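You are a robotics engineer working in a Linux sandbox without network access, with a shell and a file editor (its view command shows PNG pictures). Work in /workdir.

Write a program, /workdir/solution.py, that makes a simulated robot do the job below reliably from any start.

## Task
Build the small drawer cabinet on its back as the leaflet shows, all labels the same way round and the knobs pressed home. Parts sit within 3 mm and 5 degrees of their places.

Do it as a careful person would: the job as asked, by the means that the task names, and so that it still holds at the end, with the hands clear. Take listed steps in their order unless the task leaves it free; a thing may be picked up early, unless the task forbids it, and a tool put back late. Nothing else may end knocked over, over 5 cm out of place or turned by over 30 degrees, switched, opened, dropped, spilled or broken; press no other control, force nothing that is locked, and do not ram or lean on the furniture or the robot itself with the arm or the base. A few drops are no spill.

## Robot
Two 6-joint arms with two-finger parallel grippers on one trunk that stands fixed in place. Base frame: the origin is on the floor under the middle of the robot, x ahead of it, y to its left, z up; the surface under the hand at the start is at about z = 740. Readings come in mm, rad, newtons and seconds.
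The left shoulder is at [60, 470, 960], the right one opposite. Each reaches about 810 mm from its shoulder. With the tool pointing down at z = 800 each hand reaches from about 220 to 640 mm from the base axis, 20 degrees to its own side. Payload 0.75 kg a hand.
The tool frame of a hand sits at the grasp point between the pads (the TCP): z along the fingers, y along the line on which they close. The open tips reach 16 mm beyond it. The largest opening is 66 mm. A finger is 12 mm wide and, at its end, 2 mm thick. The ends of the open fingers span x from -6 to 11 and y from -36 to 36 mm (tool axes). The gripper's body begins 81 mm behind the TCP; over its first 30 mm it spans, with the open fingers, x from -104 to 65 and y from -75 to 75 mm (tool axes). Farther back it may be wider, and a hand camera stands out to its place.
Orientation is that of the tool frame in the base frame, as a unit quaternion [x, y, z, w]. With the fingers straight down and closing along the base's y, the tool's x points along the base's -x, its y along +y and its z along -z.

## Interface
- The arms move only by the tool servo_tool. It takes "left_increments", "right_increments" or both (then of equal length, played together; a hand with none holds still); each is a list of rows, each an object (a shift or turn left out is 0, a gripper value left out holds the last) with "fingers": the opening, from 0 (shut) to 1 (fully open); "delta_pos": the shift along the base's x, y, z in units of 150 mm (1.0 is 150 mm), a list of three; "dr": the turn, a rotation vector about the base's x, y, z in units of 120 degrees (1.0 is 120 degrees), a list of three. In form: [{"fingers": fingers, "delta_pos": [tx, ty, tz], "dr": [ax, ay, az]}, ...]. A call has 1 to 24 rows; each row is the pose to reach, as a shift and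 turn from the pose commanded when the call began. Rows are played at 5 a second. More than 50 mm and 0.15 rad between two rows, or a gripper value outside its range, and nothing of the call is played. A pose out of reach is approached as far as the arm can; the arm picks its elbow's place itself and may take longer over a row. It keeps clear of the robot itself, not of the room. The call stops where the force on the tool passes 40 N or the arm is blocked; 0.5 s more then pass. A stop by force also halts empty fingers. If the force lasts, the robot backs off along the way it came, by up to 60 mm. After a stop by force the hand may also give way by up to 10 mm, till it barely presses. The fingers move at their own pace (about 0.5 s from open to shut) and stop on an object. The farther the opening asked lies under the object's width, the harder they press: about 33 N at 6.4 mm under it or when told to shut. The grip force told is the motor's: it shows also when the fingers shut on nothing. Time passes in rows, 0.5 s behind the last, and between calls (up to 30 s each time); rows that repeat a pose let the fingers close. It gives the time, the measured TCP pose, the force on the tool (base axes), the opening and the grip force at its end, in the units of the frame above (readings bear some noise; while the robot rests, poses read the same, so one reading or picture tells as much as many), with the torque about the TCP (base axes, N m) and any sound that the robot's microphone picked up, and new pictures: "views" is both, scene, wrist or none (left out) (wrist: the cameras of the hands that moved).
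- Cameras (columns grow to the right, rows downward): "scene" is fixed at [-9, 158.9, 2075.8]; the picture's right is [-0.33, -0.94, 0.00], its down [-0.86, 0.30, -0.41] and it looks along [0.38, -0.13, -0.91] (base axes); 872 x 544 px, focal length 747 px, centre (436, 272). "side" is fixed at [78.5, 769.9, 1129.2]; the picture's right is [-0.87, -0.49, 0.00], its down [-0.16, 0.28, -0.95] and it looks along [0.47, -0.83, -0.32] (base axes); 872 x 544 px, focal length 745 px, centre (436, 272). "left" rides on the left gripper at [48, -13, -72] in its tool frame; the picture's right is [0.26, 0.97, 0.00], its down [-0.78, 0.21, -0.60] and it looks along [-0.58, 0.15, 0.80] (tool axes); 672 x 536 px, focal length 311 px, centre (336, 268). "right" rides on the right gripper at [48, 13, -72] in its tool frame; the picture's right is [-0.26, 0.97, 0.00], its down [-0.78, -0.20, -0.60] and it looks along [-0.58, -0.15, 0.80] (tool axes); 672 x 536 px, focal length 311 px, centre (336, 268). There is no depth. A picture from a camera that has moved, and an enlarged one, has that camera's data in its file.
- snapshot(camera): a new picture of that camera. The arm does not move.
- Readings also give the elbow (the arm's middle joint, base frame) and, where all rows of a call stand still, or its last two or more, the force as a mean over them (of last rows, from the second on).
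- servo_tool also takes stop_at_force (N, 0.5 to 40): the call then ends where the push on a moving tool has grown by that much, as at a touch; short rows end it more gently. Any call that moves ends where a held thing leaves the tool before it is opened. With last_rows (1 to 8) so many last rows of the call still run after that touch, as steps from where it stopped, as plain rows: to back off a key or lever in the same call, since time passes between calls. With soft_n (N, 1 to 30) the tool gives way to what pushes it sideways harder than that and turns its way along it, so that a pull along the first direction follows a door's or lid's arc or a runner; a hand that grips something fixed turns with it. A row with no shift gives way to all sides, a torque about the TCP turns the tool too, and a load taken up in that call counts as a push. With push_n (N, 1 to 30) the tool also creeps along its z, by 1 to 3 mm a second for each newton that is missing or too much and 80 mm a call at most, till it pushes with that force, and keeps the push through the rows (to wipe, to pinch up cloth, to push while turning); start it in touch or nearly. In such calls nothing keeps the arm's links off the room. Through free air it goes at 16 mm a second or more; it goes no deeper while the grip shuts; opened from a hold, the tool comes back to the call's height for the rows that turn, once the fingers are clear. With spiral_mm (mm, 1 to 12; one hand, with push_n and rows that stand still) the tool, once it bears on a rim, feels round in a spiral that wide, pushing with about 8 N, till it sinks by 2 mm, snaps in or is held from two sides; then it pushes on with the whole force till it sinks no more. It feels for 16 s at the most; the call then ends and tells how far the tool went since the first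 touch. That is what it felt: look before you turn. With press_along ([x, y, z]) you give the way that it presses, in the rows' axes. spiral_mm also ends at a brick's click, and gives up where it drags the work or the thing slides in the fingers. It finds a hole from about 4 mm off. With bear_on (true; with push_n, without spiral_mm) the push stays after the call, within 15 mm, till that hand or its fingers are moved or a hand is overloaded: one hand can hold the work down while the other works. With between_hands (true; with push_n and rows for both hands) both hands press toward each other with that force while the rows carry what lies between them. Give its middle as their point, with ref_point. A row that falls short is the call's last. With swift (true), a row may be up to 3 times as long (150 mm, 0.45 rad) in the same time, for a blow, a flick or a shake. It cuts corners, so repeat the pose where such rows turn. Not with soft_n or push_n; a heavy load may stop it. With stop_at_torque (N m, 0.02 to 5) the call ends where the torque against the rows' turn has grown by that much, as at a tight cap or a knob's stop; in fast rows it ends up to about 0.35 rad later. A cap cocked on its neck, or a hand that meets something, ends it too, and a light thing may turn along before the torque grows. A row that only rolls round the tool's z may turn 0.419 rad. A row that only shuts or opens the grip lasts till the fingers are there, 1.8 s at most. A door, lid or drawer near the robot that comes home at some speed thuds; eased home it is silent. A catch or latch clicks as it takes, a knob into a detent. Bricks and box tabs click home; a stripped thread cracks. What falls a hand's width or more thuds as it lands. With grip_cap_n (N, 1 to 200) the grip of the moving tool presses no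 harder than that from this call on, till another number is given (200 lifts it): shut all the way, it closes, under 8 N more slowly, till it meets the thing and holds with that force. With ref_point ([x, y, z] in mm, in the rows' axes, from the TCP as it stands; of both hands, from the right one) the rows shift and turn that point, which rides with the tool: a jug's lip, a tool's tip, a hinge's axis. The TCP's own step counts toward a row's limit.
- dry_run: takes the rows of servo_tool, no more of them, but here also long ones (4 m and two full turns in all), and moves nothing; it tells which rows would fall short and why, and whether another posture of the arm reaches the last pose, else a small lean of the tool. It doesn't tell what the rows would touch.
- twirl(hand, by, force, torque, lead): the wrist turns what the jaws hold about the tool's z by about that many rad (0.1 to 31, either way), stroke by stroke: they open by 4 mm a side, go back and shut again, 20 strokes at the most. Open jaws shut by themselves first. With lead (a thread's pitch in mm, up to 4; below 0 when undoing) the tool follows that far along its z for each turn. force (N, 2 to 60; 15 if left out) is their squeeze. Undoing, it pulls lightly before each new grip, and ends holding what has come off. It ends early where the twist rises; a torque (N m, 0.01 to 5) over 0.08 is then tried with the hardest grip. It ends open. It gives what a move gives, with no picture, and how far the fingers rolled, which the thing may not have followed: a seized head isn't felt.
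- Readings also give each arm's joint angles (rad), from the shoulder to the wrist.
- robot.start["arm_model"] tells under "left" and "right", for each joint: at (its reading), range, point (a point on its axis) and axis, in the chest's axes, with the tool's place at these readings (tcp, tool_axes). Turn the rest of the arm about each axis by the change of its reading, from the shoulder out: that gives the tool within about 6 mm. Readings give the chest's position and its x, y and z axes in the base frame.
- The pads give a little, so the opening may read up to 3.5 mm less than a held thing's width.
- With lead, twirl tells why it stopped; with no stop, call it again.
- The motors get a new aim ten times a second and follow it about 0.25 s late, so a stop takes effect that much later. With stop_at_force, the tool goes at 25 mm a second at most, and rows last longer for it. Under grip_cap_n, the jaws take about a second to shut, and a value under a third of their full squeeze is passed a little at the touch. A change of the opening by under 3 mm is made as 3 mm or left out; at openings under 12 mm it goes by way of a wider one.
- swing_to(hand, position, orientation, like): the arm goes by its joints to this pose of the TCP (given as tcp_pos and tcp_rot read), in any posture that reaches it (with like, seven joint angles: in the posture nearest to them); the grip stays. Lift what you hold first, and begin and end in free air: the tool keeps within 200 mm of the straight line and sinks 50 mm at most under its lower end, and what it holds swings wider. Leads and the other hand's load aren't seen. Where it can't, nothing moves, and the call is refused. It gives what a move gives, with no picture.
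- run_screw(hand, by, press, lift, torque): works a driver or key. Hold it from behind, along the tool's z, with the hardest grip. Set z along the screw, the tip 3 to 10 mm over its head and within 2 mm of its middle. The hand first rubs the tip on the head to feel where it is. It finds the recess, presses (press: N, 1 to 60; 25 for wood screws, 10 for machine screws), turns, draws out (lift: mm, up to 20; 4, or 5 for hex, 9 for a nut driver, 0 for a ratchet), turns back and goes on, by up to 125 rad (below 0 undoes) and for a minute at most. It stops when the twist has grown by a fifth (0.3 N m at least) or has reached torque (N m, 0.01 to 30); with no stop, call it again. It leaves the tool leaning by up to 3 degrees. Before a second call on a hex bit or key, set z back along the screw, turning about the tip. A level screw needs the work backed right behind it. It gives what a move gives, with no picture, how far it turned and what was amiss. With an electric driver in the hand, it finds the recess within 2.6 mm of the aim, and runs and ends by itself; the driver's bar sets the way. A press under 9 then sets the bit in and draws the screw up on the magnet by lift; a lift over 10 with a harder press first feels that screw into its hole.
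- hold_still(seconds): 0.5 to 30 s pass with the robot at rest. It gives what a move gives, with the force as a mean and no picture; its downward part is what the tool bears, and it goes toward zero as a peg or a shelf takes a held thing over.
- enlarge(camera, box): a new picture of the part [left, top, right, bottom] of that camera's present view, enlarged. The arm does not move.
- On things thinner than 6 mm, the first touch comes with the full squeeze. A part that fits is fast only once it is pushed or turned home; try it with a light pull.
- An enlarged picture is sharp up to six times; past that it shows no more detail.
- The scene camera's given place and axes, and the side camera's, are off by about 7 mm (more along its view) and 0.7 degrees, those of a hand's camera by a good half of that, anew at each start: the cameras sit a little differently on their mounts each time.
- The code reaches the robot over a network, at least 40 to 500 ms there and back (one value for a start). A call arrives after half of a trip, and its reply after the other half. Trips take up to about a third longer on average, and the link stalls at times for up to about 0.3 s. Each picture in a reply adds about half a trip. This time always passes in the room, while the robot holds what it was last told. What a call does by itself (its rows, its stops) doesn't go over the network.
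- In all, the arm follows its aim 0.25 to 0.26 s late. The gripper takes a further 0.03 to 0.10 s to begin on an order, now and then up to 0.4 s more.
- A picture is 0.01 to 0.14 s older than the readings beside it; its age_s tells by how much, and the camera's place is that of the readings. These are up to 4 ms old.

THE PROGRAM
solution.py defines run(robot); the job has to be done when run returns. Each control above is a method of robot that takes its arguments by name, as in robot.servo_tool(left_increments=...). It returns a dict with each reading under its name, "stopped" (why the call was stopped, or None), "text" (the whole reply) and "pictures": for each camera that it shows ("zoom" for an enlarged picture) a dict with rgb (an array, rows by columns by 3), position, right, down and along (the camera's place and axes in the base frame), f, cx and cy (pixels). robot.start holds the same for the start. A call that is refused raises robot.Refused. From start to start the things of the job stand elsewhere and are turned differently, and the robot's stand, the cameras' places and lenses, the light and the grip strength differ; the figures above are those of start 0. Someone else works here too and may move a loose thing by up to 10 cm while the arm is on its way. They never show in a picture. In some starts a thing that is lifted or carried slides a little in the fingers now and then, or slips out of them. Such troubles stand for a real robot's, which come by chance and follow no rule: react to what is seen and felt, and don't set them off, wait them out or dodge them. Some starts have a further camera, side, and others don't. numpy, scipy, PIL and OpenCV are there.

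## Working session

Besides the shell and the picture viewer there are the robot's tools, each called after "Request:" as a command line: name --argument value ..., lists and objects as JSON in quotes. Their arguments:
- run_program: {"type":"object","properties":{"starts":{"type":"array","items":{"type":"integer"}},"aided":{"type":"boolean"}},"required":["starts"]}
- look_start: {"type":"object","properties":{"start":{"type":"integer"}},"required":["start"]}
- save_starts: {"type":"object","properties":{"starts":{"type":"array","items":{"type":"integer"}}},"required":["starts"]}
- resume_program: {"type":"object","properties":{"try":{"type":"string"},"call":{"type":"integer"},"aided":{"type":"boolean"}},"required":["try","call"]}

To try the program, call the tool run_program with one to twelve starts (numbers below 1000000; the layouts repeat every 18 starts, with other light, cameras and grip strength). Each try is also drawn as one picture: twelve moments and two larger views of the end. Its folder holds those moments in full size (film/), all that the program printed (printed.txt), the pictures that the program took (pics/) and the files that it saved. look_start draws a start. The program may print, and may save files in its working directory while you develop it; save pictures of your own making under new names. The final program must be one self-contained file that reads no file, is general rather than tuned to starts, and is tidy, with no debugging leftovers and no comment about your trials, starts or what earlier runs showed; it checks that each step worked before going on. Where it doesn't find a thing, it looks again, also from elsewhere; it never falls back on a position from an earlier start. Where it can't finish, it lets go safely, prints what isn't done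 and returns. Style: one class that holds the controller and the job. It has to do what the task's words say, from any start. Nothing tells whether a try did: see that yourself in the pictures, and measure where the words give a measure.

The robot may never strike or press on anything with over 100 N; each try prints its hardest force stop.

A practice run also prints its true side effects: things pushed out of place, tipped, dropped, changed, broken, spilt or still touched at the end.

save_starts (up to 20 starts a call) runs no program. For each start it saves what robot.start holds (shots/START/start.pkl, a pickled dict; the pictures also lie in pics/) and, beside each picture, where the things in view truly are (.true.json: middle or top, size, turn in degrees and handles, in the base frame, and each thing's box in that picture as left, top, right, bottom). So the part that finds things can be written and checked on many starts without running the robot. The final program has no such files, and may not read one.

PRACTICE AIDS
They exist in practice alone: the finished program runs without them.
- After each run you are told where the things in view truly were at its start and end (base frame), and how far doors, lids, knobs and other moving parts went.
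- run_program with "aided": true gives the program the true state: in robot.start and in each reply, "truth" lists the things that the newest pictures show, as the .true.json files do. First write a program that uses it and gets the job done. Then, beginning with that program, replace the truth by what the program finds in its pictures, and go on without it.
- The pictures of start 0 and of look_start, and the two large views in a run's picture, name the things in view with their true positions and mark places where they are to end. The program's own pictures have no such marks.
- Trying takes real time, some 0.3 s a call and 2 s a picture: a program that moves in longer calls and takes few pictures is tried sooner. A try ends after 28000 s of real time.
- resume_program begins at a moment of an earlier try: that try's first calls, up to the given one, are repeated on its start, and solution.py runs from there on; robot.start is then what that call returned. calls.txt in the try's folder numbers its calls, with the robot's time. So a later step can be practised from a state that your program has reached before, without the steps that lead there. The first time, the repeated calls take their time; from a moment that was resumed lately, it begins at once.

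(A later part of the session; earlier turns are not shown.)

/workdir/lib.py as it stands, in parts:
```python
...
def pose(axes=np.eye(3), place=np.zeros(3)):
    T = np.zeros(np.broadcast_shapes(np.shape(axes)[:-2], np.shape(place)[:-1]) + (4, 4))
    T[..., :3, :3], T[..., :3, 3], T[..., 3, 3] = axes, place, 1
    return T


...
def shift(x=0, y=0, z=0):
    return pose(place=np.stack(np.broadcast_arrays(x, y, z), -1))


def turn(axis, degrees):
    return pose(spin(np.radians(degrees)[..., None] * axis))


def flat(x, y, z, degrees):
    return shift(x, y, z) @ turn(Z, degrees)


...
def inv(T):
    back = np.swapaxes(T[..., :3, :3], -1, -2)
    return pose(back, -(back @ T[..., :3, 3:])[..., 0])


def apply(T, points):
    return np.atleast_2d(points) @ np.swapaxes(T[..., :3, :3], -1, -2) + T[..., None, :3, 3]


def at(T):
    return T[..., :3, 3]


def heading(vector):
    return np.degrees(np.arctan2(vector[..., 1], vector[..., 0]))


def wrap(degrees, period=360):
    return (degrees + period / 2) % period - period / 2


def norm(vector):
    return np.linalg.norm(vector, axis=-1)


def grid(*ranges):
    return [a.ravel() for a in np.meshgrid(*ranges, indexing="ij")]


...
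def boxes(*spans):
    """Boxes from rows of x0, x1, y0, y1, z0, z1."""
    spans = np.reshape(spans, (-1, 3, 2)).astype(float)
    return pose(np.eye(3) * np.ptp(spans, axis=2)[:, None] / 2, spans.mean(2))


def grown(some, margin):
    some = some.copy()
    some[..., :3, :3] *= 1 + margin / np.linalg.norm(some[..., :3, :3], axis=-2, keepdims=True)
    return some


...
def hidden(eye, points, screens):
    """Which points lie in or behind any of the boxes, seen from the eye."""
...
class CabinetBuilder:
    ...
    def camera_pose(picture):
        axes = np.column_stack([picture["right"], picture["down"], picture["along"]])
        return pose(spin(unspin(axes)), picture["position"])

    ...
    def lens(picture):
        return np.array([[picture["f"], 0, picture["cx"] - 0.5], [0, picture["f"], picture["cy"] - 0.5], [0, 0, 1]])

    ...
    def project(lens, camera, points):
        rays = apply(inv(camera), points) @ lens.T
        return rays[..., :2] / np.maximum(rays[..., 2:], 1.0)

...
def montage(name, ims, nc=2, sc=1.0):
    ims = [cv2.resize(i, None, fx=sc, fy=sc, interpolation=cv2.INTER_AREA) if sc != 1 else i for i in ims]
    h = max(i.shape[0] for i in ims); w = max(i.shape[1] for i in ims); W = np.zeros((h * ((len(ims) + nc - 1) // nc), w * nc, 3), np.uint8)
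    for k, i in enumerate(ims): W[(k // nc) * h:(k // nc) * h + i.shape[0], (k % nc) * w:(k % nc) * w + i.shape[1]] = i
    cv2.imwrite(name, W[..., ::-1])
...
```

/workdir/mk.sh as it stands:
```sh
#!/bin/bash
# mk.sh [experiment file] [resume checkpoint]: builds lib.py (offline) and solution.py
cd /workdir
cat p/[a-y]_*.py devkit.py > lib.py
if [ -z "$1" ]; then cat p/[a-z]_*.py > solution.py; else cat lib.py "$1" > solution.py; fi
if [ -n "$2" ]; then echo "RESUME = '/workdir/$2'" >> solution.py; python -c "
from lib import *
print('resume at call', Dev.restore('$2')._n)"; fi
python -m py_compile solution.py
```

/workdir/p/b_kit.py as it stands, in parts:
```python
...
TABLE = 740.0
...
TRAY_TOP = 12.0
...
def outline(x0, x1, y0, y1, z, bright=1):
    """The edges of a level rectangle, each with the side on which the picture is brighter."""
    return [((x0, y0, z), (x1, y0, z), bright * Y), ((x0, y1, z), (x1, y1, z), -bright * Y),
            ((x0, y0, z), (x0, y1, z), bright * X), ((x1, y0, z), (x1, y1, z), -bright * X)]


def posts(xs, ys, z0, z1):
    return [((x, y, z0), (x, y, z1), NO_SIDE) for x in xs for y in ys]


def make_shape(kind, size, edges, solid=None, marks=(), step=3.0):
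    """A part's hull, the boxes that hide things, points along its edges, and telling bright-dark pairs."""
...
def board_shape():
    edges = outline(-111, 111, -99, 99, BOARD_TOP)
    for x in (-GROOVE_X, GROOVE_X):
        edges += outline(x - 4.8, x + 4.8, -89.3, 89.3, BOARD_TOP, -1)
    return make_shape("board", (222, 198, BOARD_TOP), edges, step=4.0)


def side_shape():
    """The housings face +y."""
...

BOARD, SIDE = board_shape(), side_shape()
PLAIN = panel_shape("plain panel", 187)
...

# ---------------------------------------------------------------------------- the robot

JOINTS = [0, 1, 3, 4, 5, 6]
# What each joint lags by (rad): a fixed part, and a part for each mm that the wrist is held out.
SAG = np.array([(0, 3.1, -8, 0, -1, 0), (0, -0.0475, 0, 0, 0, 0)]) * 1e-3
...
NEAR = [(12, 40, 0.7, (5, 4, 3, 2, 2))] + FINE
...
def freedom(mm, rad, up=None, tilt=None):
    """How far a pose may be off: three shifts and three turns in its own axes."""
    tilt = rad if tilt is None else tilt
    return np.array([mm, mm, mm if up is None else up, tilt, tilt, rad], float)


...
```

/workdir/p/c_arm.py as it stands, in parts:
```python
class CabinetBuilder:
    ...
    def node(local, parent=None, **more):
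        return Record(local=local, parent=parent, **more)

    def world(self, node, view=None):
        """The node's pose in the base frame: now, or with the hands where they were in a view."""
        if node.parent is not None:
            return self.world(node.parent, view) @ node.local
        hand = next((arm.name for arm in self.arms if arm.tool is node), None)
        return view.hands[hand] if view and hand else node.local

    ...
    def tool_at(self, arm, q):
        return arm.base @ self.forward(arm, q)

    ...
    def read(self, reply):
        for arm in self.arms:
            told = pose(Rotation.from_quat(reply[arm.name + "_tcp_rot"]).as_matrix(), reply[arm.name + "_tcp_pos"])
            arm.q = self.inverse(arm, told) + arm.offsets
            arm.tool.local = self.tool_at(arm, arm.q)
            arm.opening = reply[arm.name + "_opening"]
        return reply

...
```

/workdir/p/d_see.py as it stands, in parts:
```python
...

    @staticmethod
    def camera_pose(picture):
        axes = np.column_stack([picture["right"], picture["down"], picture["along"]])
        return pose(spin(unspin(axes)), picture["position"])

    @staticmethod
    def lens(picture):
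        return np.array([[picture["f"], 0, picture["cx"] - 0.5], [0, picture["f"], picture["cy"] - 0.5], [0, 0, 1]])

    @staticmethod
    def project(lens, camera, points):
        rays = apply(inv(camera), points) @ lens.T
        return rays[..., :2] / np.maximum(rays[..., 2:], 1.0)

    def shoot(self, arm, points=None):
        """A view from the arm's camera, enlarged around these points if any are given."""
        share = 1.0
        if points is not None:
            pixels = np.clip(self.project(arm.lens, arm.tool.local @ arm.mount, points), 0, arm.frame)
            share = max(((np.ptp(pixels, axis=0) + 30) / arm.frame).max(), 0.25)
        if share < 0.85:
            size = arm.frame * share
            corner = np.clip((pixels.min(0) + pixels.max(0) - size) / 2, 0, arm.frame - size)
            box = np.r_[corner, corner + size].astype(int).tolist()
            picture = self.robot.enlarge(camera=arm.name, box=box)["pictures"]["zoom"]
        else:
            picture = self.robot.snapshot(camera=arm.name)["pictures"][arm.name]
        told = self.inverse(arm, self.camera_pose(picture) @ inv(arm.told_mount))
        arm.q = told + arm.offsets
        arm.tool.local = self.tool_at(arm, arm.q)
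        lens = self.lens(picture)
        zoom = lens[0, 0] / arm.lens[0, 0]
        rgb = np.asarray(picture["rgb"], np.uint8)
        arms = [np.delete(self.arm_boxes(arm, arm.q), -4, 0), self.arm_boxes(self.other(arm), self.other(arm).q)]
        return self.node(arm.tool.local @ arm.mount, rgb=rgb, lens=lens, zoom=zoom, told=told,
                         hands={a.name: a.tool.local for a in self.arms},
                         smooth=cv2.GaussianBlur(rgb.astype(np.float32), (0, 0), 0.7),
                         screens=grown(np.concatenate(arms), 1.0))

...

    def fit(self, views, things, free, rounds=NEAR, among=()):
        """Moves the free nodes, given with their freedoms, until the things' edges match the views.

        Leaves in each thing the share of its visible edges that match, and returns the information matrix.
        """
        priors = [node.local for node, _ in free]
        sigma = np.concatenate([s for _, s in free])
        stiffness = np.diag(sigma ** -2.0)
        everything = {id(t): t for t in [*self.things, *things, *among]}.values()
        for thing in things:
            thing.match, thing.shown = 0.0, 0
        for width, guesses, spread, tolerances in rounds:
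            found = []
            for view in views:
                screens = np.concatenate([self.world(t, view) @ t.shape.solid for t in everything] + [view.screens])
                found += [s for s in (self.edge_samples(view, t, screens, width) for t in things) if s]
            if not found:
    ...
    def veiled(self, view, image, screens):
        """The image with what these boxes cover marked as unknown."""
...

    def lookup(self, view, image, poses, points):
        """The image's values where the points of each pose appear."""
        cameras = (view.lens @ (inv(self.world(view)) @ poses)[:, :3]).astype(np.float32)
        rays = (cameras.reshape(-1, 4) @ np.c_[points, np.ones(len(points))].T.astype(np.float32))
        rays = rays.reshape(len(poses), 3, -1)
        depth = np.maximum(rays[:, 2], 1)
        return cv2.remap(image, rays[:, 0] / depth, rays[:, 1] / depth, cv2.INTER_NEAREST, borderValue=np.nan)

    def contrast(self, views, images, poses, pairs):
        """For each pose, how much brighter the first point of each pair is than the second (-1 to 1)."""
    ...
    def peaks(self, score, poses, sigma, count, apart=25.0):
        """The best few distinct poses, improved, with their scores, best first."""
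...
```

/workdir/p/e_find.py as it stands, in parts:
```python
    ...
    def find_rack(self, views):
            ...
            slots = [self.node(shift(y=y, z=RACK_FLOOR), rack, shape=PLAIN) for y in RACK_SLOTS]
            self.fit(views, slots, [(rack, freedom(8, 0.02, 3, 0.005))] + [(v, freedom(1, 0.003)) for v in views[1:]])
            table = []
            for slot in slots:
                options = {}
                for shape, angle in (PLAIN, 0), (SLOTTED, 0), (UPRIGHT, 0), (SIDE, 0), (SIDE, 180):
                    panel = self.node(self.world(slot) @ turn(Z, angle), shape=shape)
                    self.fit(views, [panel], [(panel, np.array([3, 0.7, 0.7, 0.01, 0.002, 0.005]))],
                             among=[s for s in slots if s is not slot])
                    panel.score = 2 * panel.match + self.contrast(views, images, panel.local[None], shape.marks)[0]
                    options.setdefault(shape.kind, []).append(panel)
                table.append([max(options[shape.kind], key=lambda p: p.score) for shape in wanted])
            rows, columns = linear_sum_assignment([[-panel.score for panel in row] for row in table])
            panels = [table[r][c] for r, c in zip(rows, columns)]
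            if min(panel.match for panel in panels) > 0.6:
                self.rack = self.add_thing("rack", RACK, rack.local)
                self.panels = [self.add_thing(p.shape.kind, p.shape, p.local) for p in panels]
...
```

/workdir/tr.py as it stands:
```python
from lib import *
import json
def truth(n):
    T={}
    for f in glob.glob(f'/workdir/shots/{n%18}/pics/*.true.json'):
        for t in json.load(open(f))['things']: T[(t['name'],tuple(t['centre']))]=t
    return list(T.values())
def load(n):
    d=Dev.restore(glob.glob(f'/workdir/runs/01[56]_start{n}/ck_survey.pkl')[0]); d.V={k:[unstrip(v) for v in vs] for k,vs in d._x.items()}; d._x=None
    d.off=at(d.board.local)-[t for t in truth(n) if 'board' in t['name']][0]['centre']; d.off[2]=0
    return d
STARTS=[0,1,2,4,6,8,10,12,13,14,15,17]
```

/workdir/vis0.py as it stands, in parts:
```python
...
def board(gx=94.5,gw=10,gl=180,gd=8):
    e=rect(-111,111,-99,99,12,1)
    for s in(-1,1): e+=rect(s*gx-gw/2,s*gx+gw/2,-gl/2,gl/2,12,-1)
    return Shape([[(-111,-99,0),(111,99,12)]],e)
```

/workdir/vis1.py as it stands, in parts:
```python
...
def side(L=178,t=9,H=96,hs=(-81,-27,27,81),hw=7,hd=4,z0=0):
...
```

View /workdir/v/a.png

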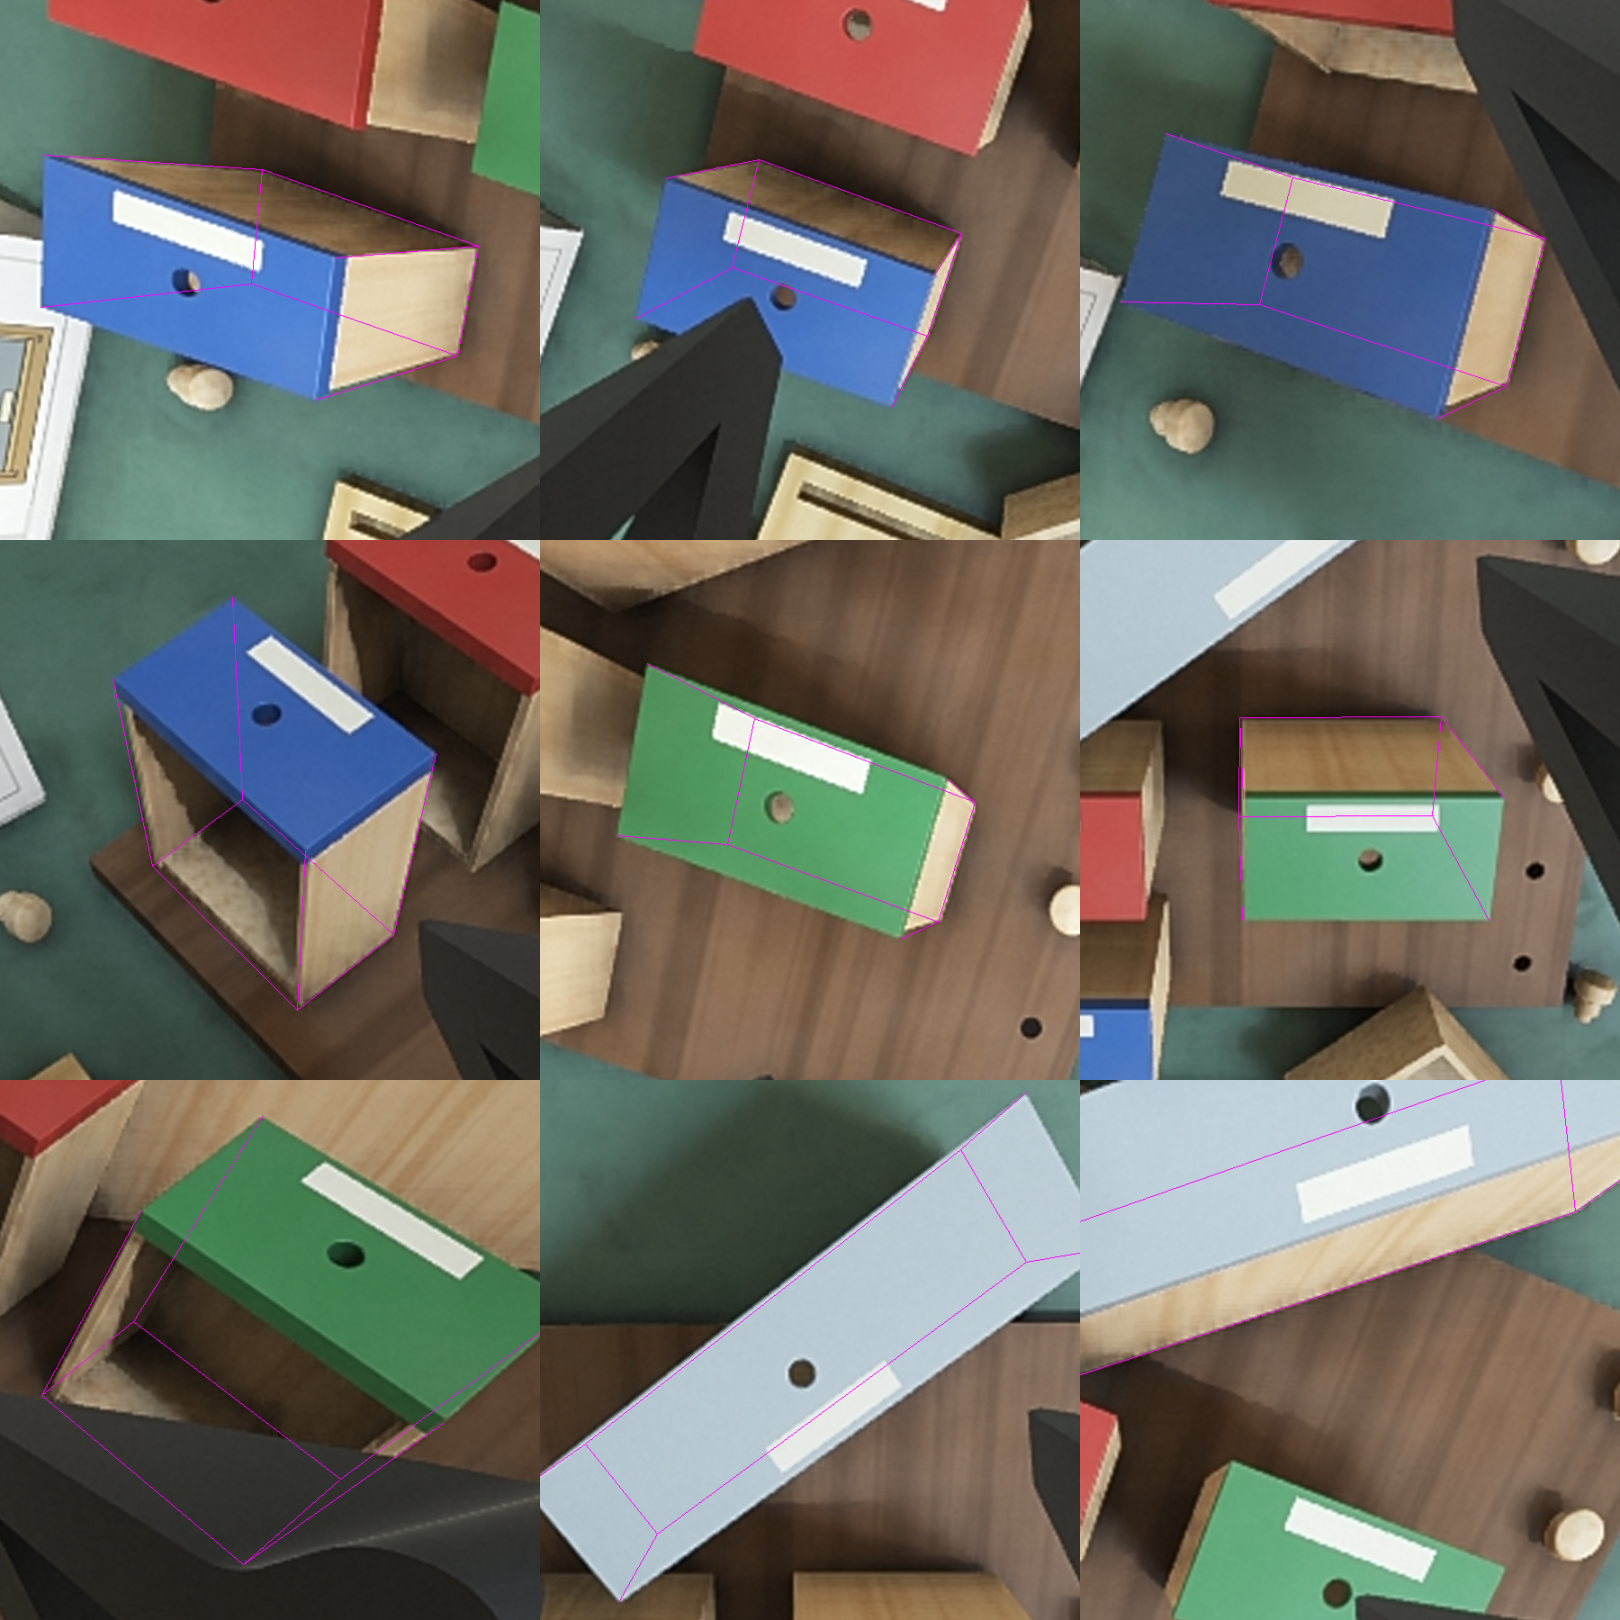

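```bash
cd /workdir && cat > t/dr1.py <<'EOF'
import sys; sys.path.insert(0,'/workdir')
from tr import *
S={}
def feat(v):
    l=np.log(v.smooth+5); return np.dstack([l[...,0]-l[...,1],l[...,2]-l[...,1],l[...,1]])
for n in STARTS:
    d=load(n); V=d.V['right']; T={}
    ring=np.array([(x,s*112,0) for x in range(-100,101,20) for s in (-1,1)]+[(s*124,y,0) for y in range(-90,91,20) for s in (-1,1)],float)
    def samp(v,P,scr):
        ok=~hidden(at(v.local),P,np.concatenate([v.screens]+scr)); px=d.project(v.lens,v.local,P); ok&=((px>2)&(px<(668,532))).all(1)
        px=px[ok].astype(int); return feat(v)[px[:,1],px[:,0]]
    dr={t['name'].split()[0]:(shift(*d.off)@flat(*t['centre'][:2],t['centre'][2]-44,t['yaw']),t) for t in truth(n) if 'drawer' in t['name'] and not t['tilt']}
    scr=[T@grown(boxes((-t['size'][0]/2,t['size'][0]/2,-23.5,23.5,0,88)),-2) for T,t in dr.values()]
    tabs=[samp(v,apply(d.board.local,ring),scr+[d.board.local@BOARD.solid]) for v in V+d.V['cal'][8:]]
    tab=np.median(np.concatenate(tabs),0); print(n,'table',tab,'per view sd',np.std([np.median(t,0) for t in tabs if len(t)>10],0))
    for name,(T,t) in dr.items():
        for v in V:
            for key,P in (('top',[(x,y,88) for x in (-30,-15,15,30) for y in (0,8,16)]),('label',[(x,-16,88) for x in (-12,-6,0,6,12)])):
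                f=samp(v,apply(T,P),scr)
                if len(f)>3: S.setdefault((name if key=='top' else 'label'),[]).append(np.median(f,0)-tab)
    for t in truth(n):
        if 'knob' in t['name']:
            for v in V:
                f=samp(v,np.array(t['centre'])+d.off+[(0,0,10 if not t['tilt'] else 2)],scr)
                if len(f): S.setdefault('knob%d'%(t['tilt']>0),[]).append(f[0]-tab)
    for t in tabs:
        if len(t)>10: S.setdefault('table',[]).append(np.median(t,0)-tab)
for k,f in S.items(): print(k,len(f),np.percentile(f,[2,10,50,90,98],0).T.round(2).tolist())
EOF
python t/dr1.py; cat t/ortho.py
```

```text
0 table [-0.28 -0.07  4.97] per view sd [0.01 0.02 0.11]
1 table [-0.27 -0.06  4.92] per view sd [0.02 0.03 0.08]
2 table [-0.28 -0.06  5.15] per view sd [0.03 0.02 0.1 ]
4 table [-0.26 -0.09  4.83] per view sd [0.01 0.02 0.08]
6 table [-0.23 -0.06  5.03] per view sd [0.01 0.02 0.08]
8 table [-0.25 -0.09  4.87] per view sd [0.05 0.03 0.15]
10 table [-0.21 -0.08  4.96] per view sd [0.03 0.03 0.05]
12 table [-0.25 -0.08  4.96] per view sd [0.07 0.03 0.06]
13 table [-0.19 -0.14  4.86] per view sd [0.02 0.02 0.09]
14 table [-0.26 -0.07  4.99] per view sd [0.02 0.02 0.09]
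15 table [-0.19 -0.16  4.93] per view sd [0.02 0.03 0.12]
17 table [-0.22 -0.12  4.89] per view sd [0.02 0.03 0.14]
red 25 [[1.01, 1.07, 1.11, 1.14, 1.16], [-0.03, -0.02, -0.0, 0.03, 0.03], [-0.78, -0.63, -0.53, -0.38, -0.33]]
label 179 [[0.19, 0.2, 0.24, 0.28, 0.29], [-0.02, 0.04, 0.06, 0.09, 0.1], [0.4, 0.44, 0.55, 0.65, 0.71]]
yellow 38 [[0.28, 0.3, 0.34, 0.4, 0.46], [-1.07, -1.0, -0.76, -0.39, -0.37], [0.19, 0.31, 0.41, 0.51, 0.57]]
green 55 [[-0.41, -0.39, -0.33, -0.23, -0.18], [-0.36, -0.35, -0.28, -0.16, -0.13], [-0.04, 0.05, 0.23, 0.34, 0.39]]
blue 47 [[-0.27, -0.25, -0.21, -0.15, -0.09], [0.48, 0.53, 0.59, 0.64, 0.68], [-0.42, -0.33, -0.16, -0.02, 0.02]]
wide 43 [[0.11, 0.12, 0.16, 0.19, 0.21], [0.09, 0.12, 0.14, 0.19, 0.2], [0.23, 0.26, 0.39, 0.48, 0.53]]
knob1 21 [[0.29, 0.31, 0.35, 0.4, 0.43], [-0.19, -0.19, -0.12, -0.06, 0.0], [-0.12, -0.03, 0.25, 0.34, 0.52]]
knob0 108 [[0.23, 0.25, 0.28, 0.31, 0.32], [-0.07, -0.05, -0.02, 0.03, 0.05], [0.34, 0.39, 0.53, 0.61, 0.68]]
table 137 [[-0.03, -0.02, -0.0, 0.03, 0.08], [-0.07, -0.05, -0.0, 0.02, 0.04], [-0.24, -0.13, 0.0, 0.13, 0.19]]
import sys; sys.path.insert(0,'/workdir')
from tr import *
ims=[]
for n in range(18):
    s=pickle.load(open(f'shots/{n}/start.pkl','rb')); p=s['pictures']['scene']
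    C=CabinetBuilder.camera_pose(p); K=CabinetBuilder.lens(p)
    x,y=grid(np.arange(1000,100,-4.),np.arange(850,-850,-4.))
    px=CabinetBuilder.project(K,C,np.c_[x,y,0*x+740]).reshape(225,425,2).astype(np.float32)
    im=cv2.remap(np.asarray(p['rgb'],np.uint8),px,None,cv2.INTER_LINEAR)
    for yy in (-600,-700,-500): cv2.line(im,((850-yy)//4,0),((850-yy)//4,20),(255,0,0),1)
    for xx in (200,300,600,900): cv2.line(im,(0,(1000-xx)//4),(15,(1000-xx)//4),(255,0,0),1)
    cv2.putText(im,str(n),(20,20),0,0.7,(0,0,255),2); ims.append(im)
montage('v/ortho.png',ims,4)
```

View /workdir/start0/pics/000_side.png

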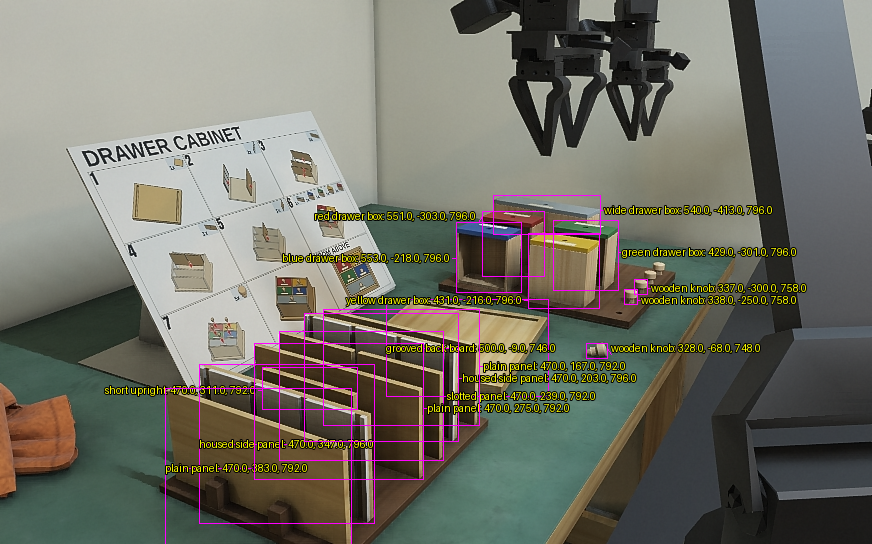

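```bash
cd /workdir && python t/ortho.py && python - <<'EOF'
import sys; sys.path.insert(0,'/workdir')
from tr import *
s=pickle.load(open('shots/0/start.pkl','rb'))
ims=[]
for k in ('scene','side'):
    im=np.asarray(s['pictures'][k]['rgb'],np.uint8).copy(); ims.append(im)
montage('v/a.png',ims,2)
EOF
```

```text
(no output)
```

View /workdir/v/ortho.png

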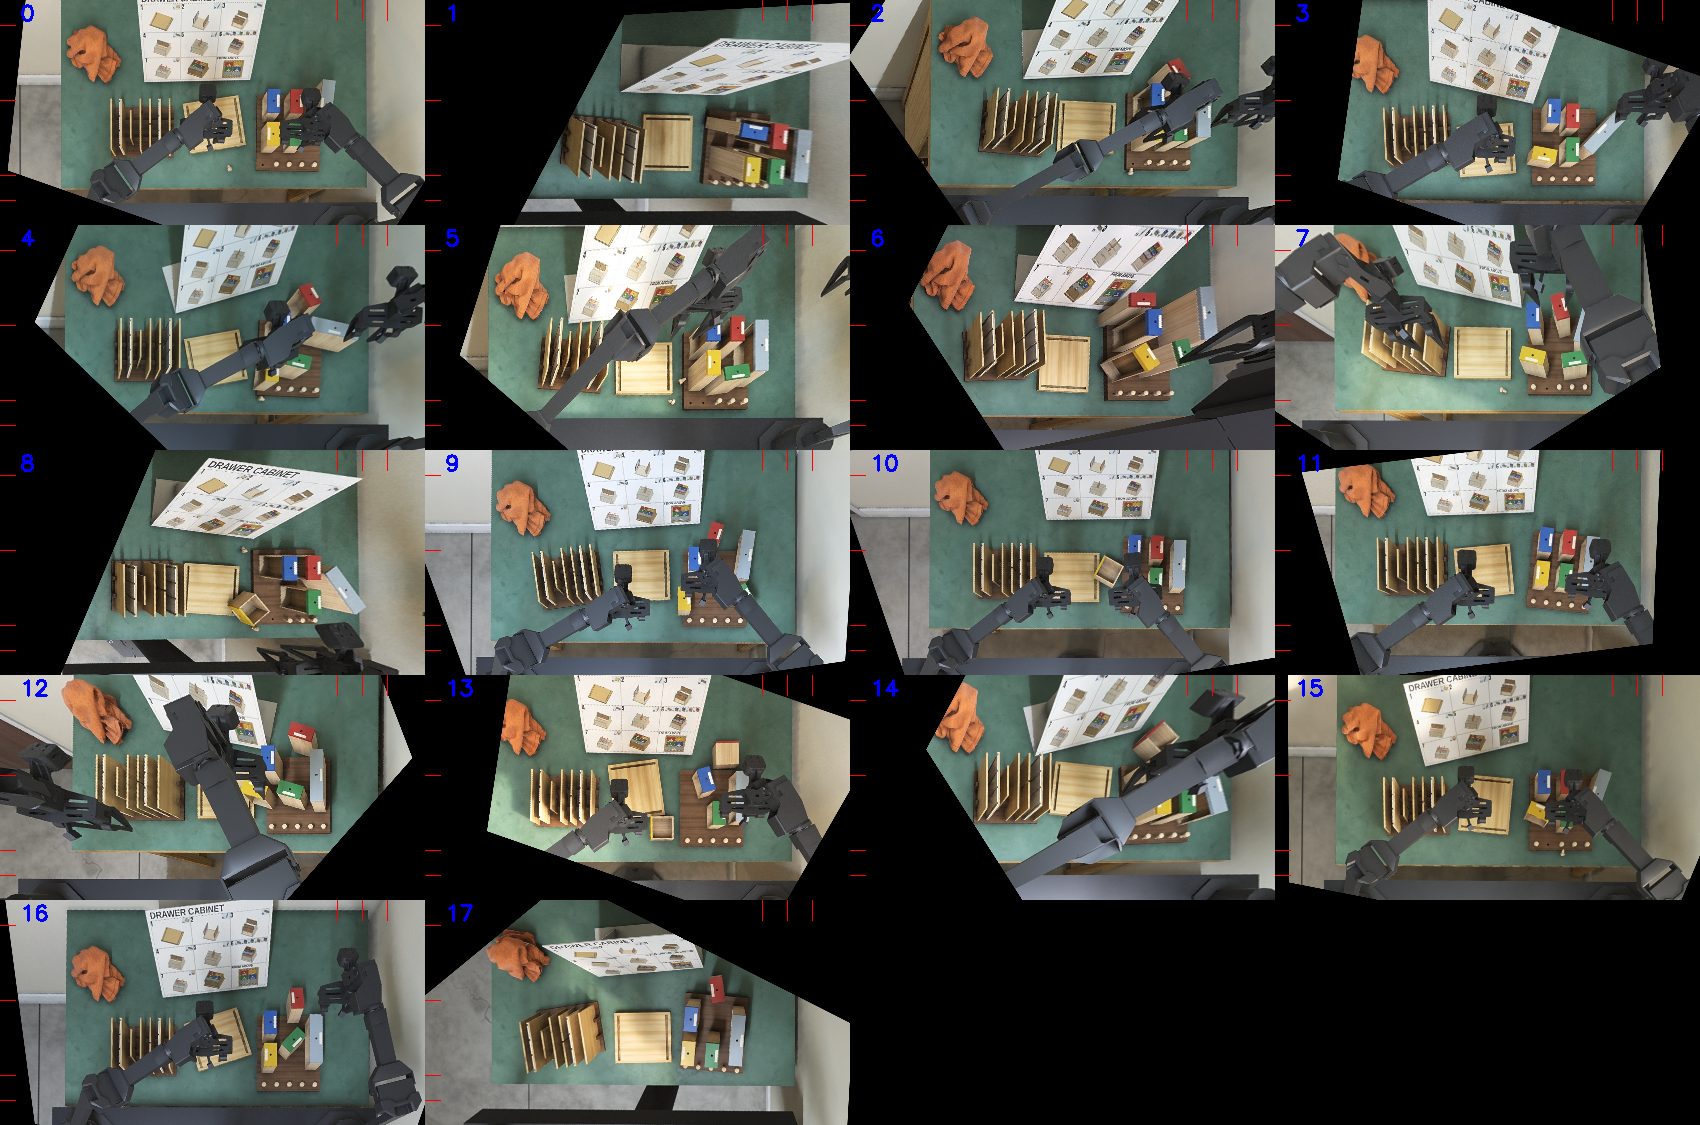

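View /workdir/v/a.png

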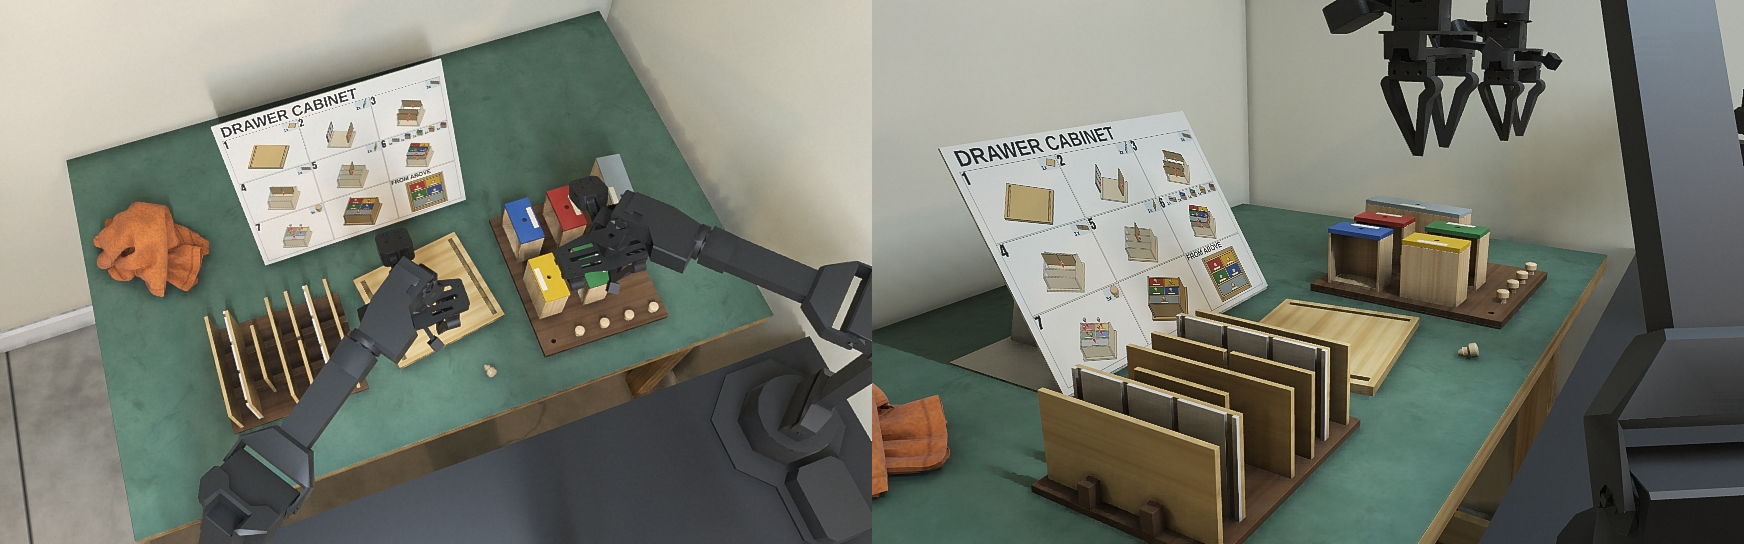

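```bash
cd /workdir && python - <<'EOF'
import sys; sys.path.insert(0,'/workdir')
from tr import *
s=pickle.load(open('shots/0/start.pkl','rb')); C=CabinetBuilder
cams={k:(C.lens(s['pictures'][k]),C.camera_pose(s['pictures'][k])) for k in ('scene','side')}
obs={'scene':[(211,125),(440,58),(466,200),(266,265)],'side':[(66,148),(313,111),(395,282),None]}
def corners(x):
    T=flat(x[0],x[1],x[2],x[3])@turn(Y,x[4]); return apply(T,[(0,x[5]/2,x[6]),(0,-x[5]/2,x[6]),(0,-x[5]/2,0),(0,x[5]/2,0)])
def f(x):
    P=corners(x); return np.concatenate([C.project(*cams[k],P[i])[0]-o for k in obs for i,o in enumerate(obs[k]) if o])
r=least_squares(f,[680,50,742,0,30,420,300]); print(r.x,r.fun); print(corners(r.x))
EOF
```

```text
[671.45  59.85 747.38   0.26  30.4  418.55 296.26] [ 3.63  2.69  3.89  4.23  1.7   1.24  1.06 -0.79 -2.92 -1.31 -4.49 -1.83 -1.02 -0.33]
[[ 820.42  269.81 1002.9 ]
 [ 822.35 -148.73 1002.9 ]
 [ 672.42 -149.43  747.38]
 [ 670.48  269.12  747.38]]
```

```bash
cd /workdir && python - <<'EOF'
s=open('p/b_kit.py').read()
s=s.replace('''BOARD, SIDE = board_shape(), side_shape()''','''def ring(radius, z, bright, count=12):
    """The edges of a level circle; bright is 1 where its inside is the brighter side."""
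    rim = apply(turn(Z, np.arange(count + 1) * 360 / count), X)[:, 0] * radius / np.cos(np.pi / count)
    return [(a + z * Z, b + z * Z, -bright * (a + b)) for a, b in zip(rim, rim[1:])]


def drawer_shape(length):
    """It stands on its back with the coloured front on top; the label lies toward -y, the open side toward +y."""
    a = length / 2
    edges = (outline(-a, a, -23.5, 23.5, 88, 0) + outline(-a, a, -23.5, 23.5, 82, 0) + outline(-a, a, -23.5, 21.5, 0, 0)
             + posts((-a, a), (-23.5, 21.5), 0, 82) + posts((3 - a, a - 3), (21.5,), 3, 82)
             + outline(3 - a, a - 3, -20.5, 21.5, 3, 0)[1:2] + outline(-22, 22, -20.5, -11.5, 88) + ring(4, 88, 0))
    solid = [(-a, a, -23.5, 23.5, 82, 88), (-a, a, -23.5, -20.5, 0, 88), (-a, a, -23.5, 21.5, 0, 3),
             (-a, 3 - a, -23.5, 21.5, 0, 88), (a - 3, a, -23.5, 21.5, 0, 88)]
    return make_shape("drawer", (length, 47, 88), edges, solid)


BOARD, SIDE = board_shape(), side_shape()''')
s=s.replace('''

# ---------------------------------------------------------------------------- the robot
''','''TRAY = make_shape("tray", (300, 250, TRAY_TOP), outline(-150, 150, -125, 125, TRAY_TOP, 0), step=5.0)
LEAFLET = make_shape("leaflet", (4, 420, 297), posts((0,), (-210, 210), 0, 297) + outline(0, 1, -210, 210, 0, 0)[2:3])
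DRAWER, WIDE_DRAWER = drawer_shape(87), drawer_shape(181)
# The drawers as the leaflet places them: name, shape, x and y on the board.
DRAWERS = [("wide", WIDE_DRAWER, 0, -54), ("green", DRAWER, -47, 0), ("blue", DRAWER, 47, 0),
           ("red", DRAWER, -47, 54), ("yellow", DRAWER, 47, 54)]
# Colours, counted from the table's: ranges of log red/green, log blue/green and log green.
TINTS = {"table": [(-0.12, 0.1, -0.13, 0.1, -1.2, 0.6)],
         "wide": [(0.06, 0.23, 0.07, 0.32, -0.4, 9)],
         "green": [(-9, -0.1, -9, -0.08, -9, 9)],
         "blue": [(-9, 0.1, 0.34, 9, -9, 9)],
         "red": [(0.75, 9, -0.3, 0.3, -9, 9)],
         "yellow": [(0.15, 0.6, -9, -0.34, 0.12, 9), (0.15, 0.7, -9, -0.9, -9, 9)],
         "tray": [(0.3, 0.75, -0.45, 0.02, -1.5, 0.05)],
         "wood": [(0.18, 0.55, -0.35, 0.1, -0.15, 9)],
         "paper": [(0.12, 0.36, -0.03, 0.2, 0.15, 9)]}


# ---------------------------------------------------------------------------- the robot
''')
open('p/b_kit.py','w').write(s)

s=open('p/d_see.py').read()
s=s.replace('''    def lookup(self''','''    @staticmethod
    def hues(view):
        red, green, blue = np.log(np.moveaxis(view.smooth, -1, 0) + 5)
        return np.dstack([red - green, blue - green, green])

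    def tinted(self, views, name, things=(), blur=1.0):
        """For each view, where it shows this colour (0 to 1). What the robot or these things cover is unknown."""
        images = []
        for view in views:
            hues = self.hues(view) - view.arm.table_hue
            inside = [(np.minimum(hues - bounds[::2], bounds[1::2] - hues) / (0.06, 0.06, 0.15)).min(-1)
                      for bounds in np.array(TINTS[name], np.float32)]
            image = cv2.GaussianBlur(np.clip(np.max(inside, 0) + 0.5, 0, 1), (0, 0), blur)
            covers = [self.world(t, view) @ t.shape.hull for t in things]
            images.append(self.veiled(view, image, np.concatenate([view.screens] + covers)))
        return images

    def share(self, views, images, points):
        """For each point, the images' mean value, drawn toward zero where few views show it."""
        values = np.array([self.lookup(v, image, pose(place=points), np.zeros(3)[None])[:, 0] for v, image in zip(views, images)])
        return np.nansum(values, 0) / (np.isfinite(values).sum(0) + 0.5)

    def lookup(self''')
s=s.replace("rgb=rgb, lens=lens, zoom=zoom, told=told,","arm=arm, rgb=rgb, lens=lens, zoom=zoom, told=told,")
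open('p/d_see.py','w').write(s)

s=open('p/e_find.py').read()
s=s.rstrip('\n')+'''

    def learn_table_colour(self, arm, views):
        around = apply(self.board.local, BOARD.points[:200] * (1.12, 1.12, 0))
        hues = np.concatenate([self.lookup(v, np.where(self.veiled(v, 0 * v.smooth[..., 0], v.screens)[..., None] == 0, self.hues(v), np.nan), np.eye(4)[None], around)[0] for v in views])
        hues = hues[np.isfinite(hues).all(1)]
        arm.table_hue = np.median(hues[hues[:, 0] < np.percentile(hues[:, 0], 15) + 0.1], 0)

    @staticmethod
    def rim_pairs(half_x, half_y, inset, outset, step=15.0):
        """Pairs of points just inside and outside the edges of a level rectangle."""
        pairs = []
        for (along, a), (across, b) in ((X, half_x), (Y, half_y)), ((Y, half_y), (X, half_x)):
            for k, s in zip(*grid(np.linspace(-a, a, 2 * int(2 * a / step) + 3)[1::2], (-1, 1))):
                pairs.append((k * along + s * max(b - inset, 0) * across, k * along + s * (b + outset) * across))
        return np.array(pairs)

    def find_drawer(self, drawer, views, area):
        """Finds the coloured front, then the way of lying whose edges match best."""
        a, others = drawer.shape.size[0] / 2, [t for t in self.things if t is not drawer]
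        images, found = self.tinted(views, drawer.colour, others, 2.0), []
        x, y = grid(np.arange(area[0], area[1], 6.0), np.arange(area[2], area[3], 6.0))
        ways = [(a, 23.5, 88, [shift(z=88)]),
                (a, 3, 47, [shift(0, s * 23.5, 85) @ turn(X, -90 * s) for s in (-1, 1)]),
                (3, 23.5, 2 * a, [shift(s * a, 0, 85) @ turn(Y, 90 * s) for s in (-1, 1)])]
        for half_x, half_y, height, faces in ways:
            spots = np.concatenate([np.c_[x, y, 0 * x + TABLE + height + floor] for floor in (0, TRAY_TOP)])
            spots = spots[np.argsort(-cv2.blur(self.share(views, images, spots).reshape(-1, len(np.unique(y))), (3, 3)), None)[:500]]
            pairs = self.rim_pairs(half_x, half_y, 5, 10)
            poses = (pose(place=spots)[:, None] @ turn(Z, np.arange(0, 180, 10))).reshape(-1, 4, 4)
            for T, score in self.peaks(lambda some: self.contrast(views, images, some, pairs), poses, freedom(4, 0.06, 4), 2):
                found += [(score, T @ turn(Z, angle) @ inv(face)) for face in faces for angle in (0, 180)]
        best, top = None, max(score for score, _ in found)
        for score, T in found:
            if score > max(0.5 * top, 0.02):
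                trial = self.node(T, shape=drawer.shape)
                loose = [(v, freedom(1.5, 0.004)) for v in views]
                kept = [v.local for v in views]
                self.fit(views, [trial], [(trial, freedom(4, 0.05))], hiding=others)
                trial.score = trial.shown * (trial.match - 0.4)
                if best is None or trial.score > best.score:
                    best = trial
        return best
'''
open('p/e_find.py','w').write(s)
s=open('p/d_see.py').read()
s=s.replace("rounds=NEAR, among=()):","rounds=NEAR, hiding=None):").replace("[*self.things, *things, *among]}","[*(self.things if hiding is None else hiding), *things]}")
open('p/d_see.py','w').write(s)
s=open('p/e_find.py').read()
s=s.replace("among=[s for s in slots if s is not slot]","hiding=self.things + [s for s in slots if s is not slot]")
open('p/e_find.py','w').write(s)
s=open('tr.py').read()
s=s.replace("    d.off=","""    for k,vs in d.V.items():
        for i,v in enumerate(vs): v.arm=d.left if k=='left' or k=='cal' and abs(at(d.tool_at(d.left,v.told+d.left.offsets)@d.left.mount)-at(v.local)).max()<1 else d.right; v.hands={a.name:a.tool.local for a in d.arms}
    for a in d.arms: d.learn_table_colour(a,[v for v in d.V['cal'] if v.arm is a])
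    d.off=""")
open('tr.py','w').write(s)
EOF
./mk.sh x/e13.py
cat > t/dr2.py <<'EOF'
import sys; sys.path.insert(0,'/workdir')
from tr import *
for n in (map(int,sys.argv[1:]) if len(sys.argv)>1 else STARTS):
    d=load(n); V=d.V['right']; t0=time.time(); out=[]
    for name,shape,_,_ in sorted(DRAWERS,key=lambda r:['blue','red','green','yellow','wide'].index(r[0])):
        t=d.node(np.eye(4),shape=shape,colour=name,name=name)
        b=d.find_drawer(t,V,(280,780,-560,0)); tr=[x for x in truth(n) if name in x['name']][0]
        if b is None: out.append(name+' NONE'); continue
        t.local=b.local; d.things.append(t)
        e=apply(t.local,44*Z)[0]-d.off-tr['centre']; tilt=np.degrees(np.arccos(t.local[2,2]))
        out.append(f"{name} e{norm(e):.0f} y{wrap(heading(t.local[:3,0])-tr['yaw']):.0f} T{tilt:.0f}/{tr['tilt']}"+(f" up{t.local[2,1]:.0f}" if tilt>45 else '')+f" m{b.match:.2f}/{b.shown}")
    print(n,f'{time.time()-t0:.0f}s',' | '.join(out),flush=True)
EOF
python t/dr2.py
```

```text
0 9s blue e1 y0 T0/0 m0.94/1330 | red e1 y-0 T0/0 m0.91/1223 | green e1 y0 T0/0 m0.86/1357 | yellow e1 y-0 T0/0 m0.90/1511 | wide e1 y0 T0/0 m0.88/1018
1 9s blue e3 y-179 T2/0 m0.76/935 | red e3 y1 T1/0 m0.85/955 | green e2 y0 T1/0 m0.85/1364 | yellow e2 y0 T0/0 m0.97/1134 | wide e4 y0 T1/0 m0.97/1008
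2 9s blue e2 y0 T3/0 m0.81/1456 | red e3 y0 T11/11 m0.97/646 | green e1 y-0 T3/0 m0.65/1328 | yellow e2 y0 T0/0 m0.95/1263 | wide e380 y-80 T93/0 up1 m0.41/1041
4 7s blue e2 y0 T0/0 m0.91/882 | red e3 y0 T8/9 m0.85/1005 | green e2 y0 T1/0 m0.90/1067 | yellow e2 y1 T3/0 m0.64/835 | wide e3 y1 T0/0 m0.94/1799
6 8s blue e2 y0 T0/0 m0.91/923 | red e2 y1 T0/0 m0.87/496 | green e2 y-0 T1/0 m0.92/1257 | yellow e2 y0 T0/0 m0.90/608 | wide e3 y1 T0/0 m0.95/1501
8 8s blue e2 y1 T0/0 m0.88/1589 | red e2 y-0 T0/0 m0.88/1201 | green e2 y0 T0/0 m0.98/799 | yellow e1 y0 T89/90 up1 m0.84/1400 | wide e3 y0 T0/0 m0.95/1050
10 8s blue e4 y-1 T1/0 m0.90/986 | red e5 y-1 T1/0 m0.87/1297 | green e4 y-1 T1/0 m0.85/1469 | yellow e3 y179 T83/83 up-1 m0.78/605 | wide e5 y-1 T1/0 m0.92/1890
12 7s blue e1 y1 T1/0 m0.73/1272 | red e2 y-1 T2/0 m0.84/561 | green e6 y0 T6/0 m0.74/896 | yellow e1 y-180 T2/0 m0.69/1280 | wide e1 y0 T1/0 m0.88/1433
13 7s blue e3 y-1 T0/0 m0.90/1174 | red e4 y-1 T88/89 up-1 m0.98/529 | green e4 y-0 T1/0 m0.86/1235 | yellow e1 y3 T87/90 up1 m0.58/1194 | wide e5 y-0 T1/0 m0.84/843
14 8s blue e1 y-0 T1/0 m0.86/1265 | red e1 y1 T86/90 up1 m0.84/827 | green e2 y1 T1/0 m0.85/1410 | yellow e1 y0 T0/0 m0.94/1020 | wide e3 y1 T1/0 m0.88/1895
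15 10s blue e1 y0 T0/0 m0.88/1086 | red e1 y0 T1/0 m0.90/1096 | green e1 y0 T0/0 m0.87/1298 | yellow e1 y0 T0/0 m0.93/1121 | wide e2 y-0 T0/0 m0.91/1274
17 7s blue e2 y0 T0/0 m0.93/1063 | red e2 y180 T10/10 m0.82/813 | green e1 y0 T1/0 m0.87/1418 | yellow e4 y-179 T3/0 m0.54/1068 | wide e1 y0 T1/0 m0.90/1995
```

```bash
cd /workdir && cat > t/dr3.py <<'EOF'
import sys; sys.path.insert(0,'/workdir')
from tr import *
d=load(int(sys.argv[1])); V=d.V['right']; print(d.right.table_hue,d.left.table_hue)
I=d.tinted(V,sys.argv[2],[],1)
montage('/workdir/v/a.png',[v.rgb for v in V]+[np.dstack([np.nan_to_num(i,nan=.3)*255]*3).astype(np.uint8) for i in I],6,0.45)
EOF
python t/dr3.py 2 wide
```

```text
[-0.29 -0.06  5.13] [-0.24 -0.1   4.98]
```

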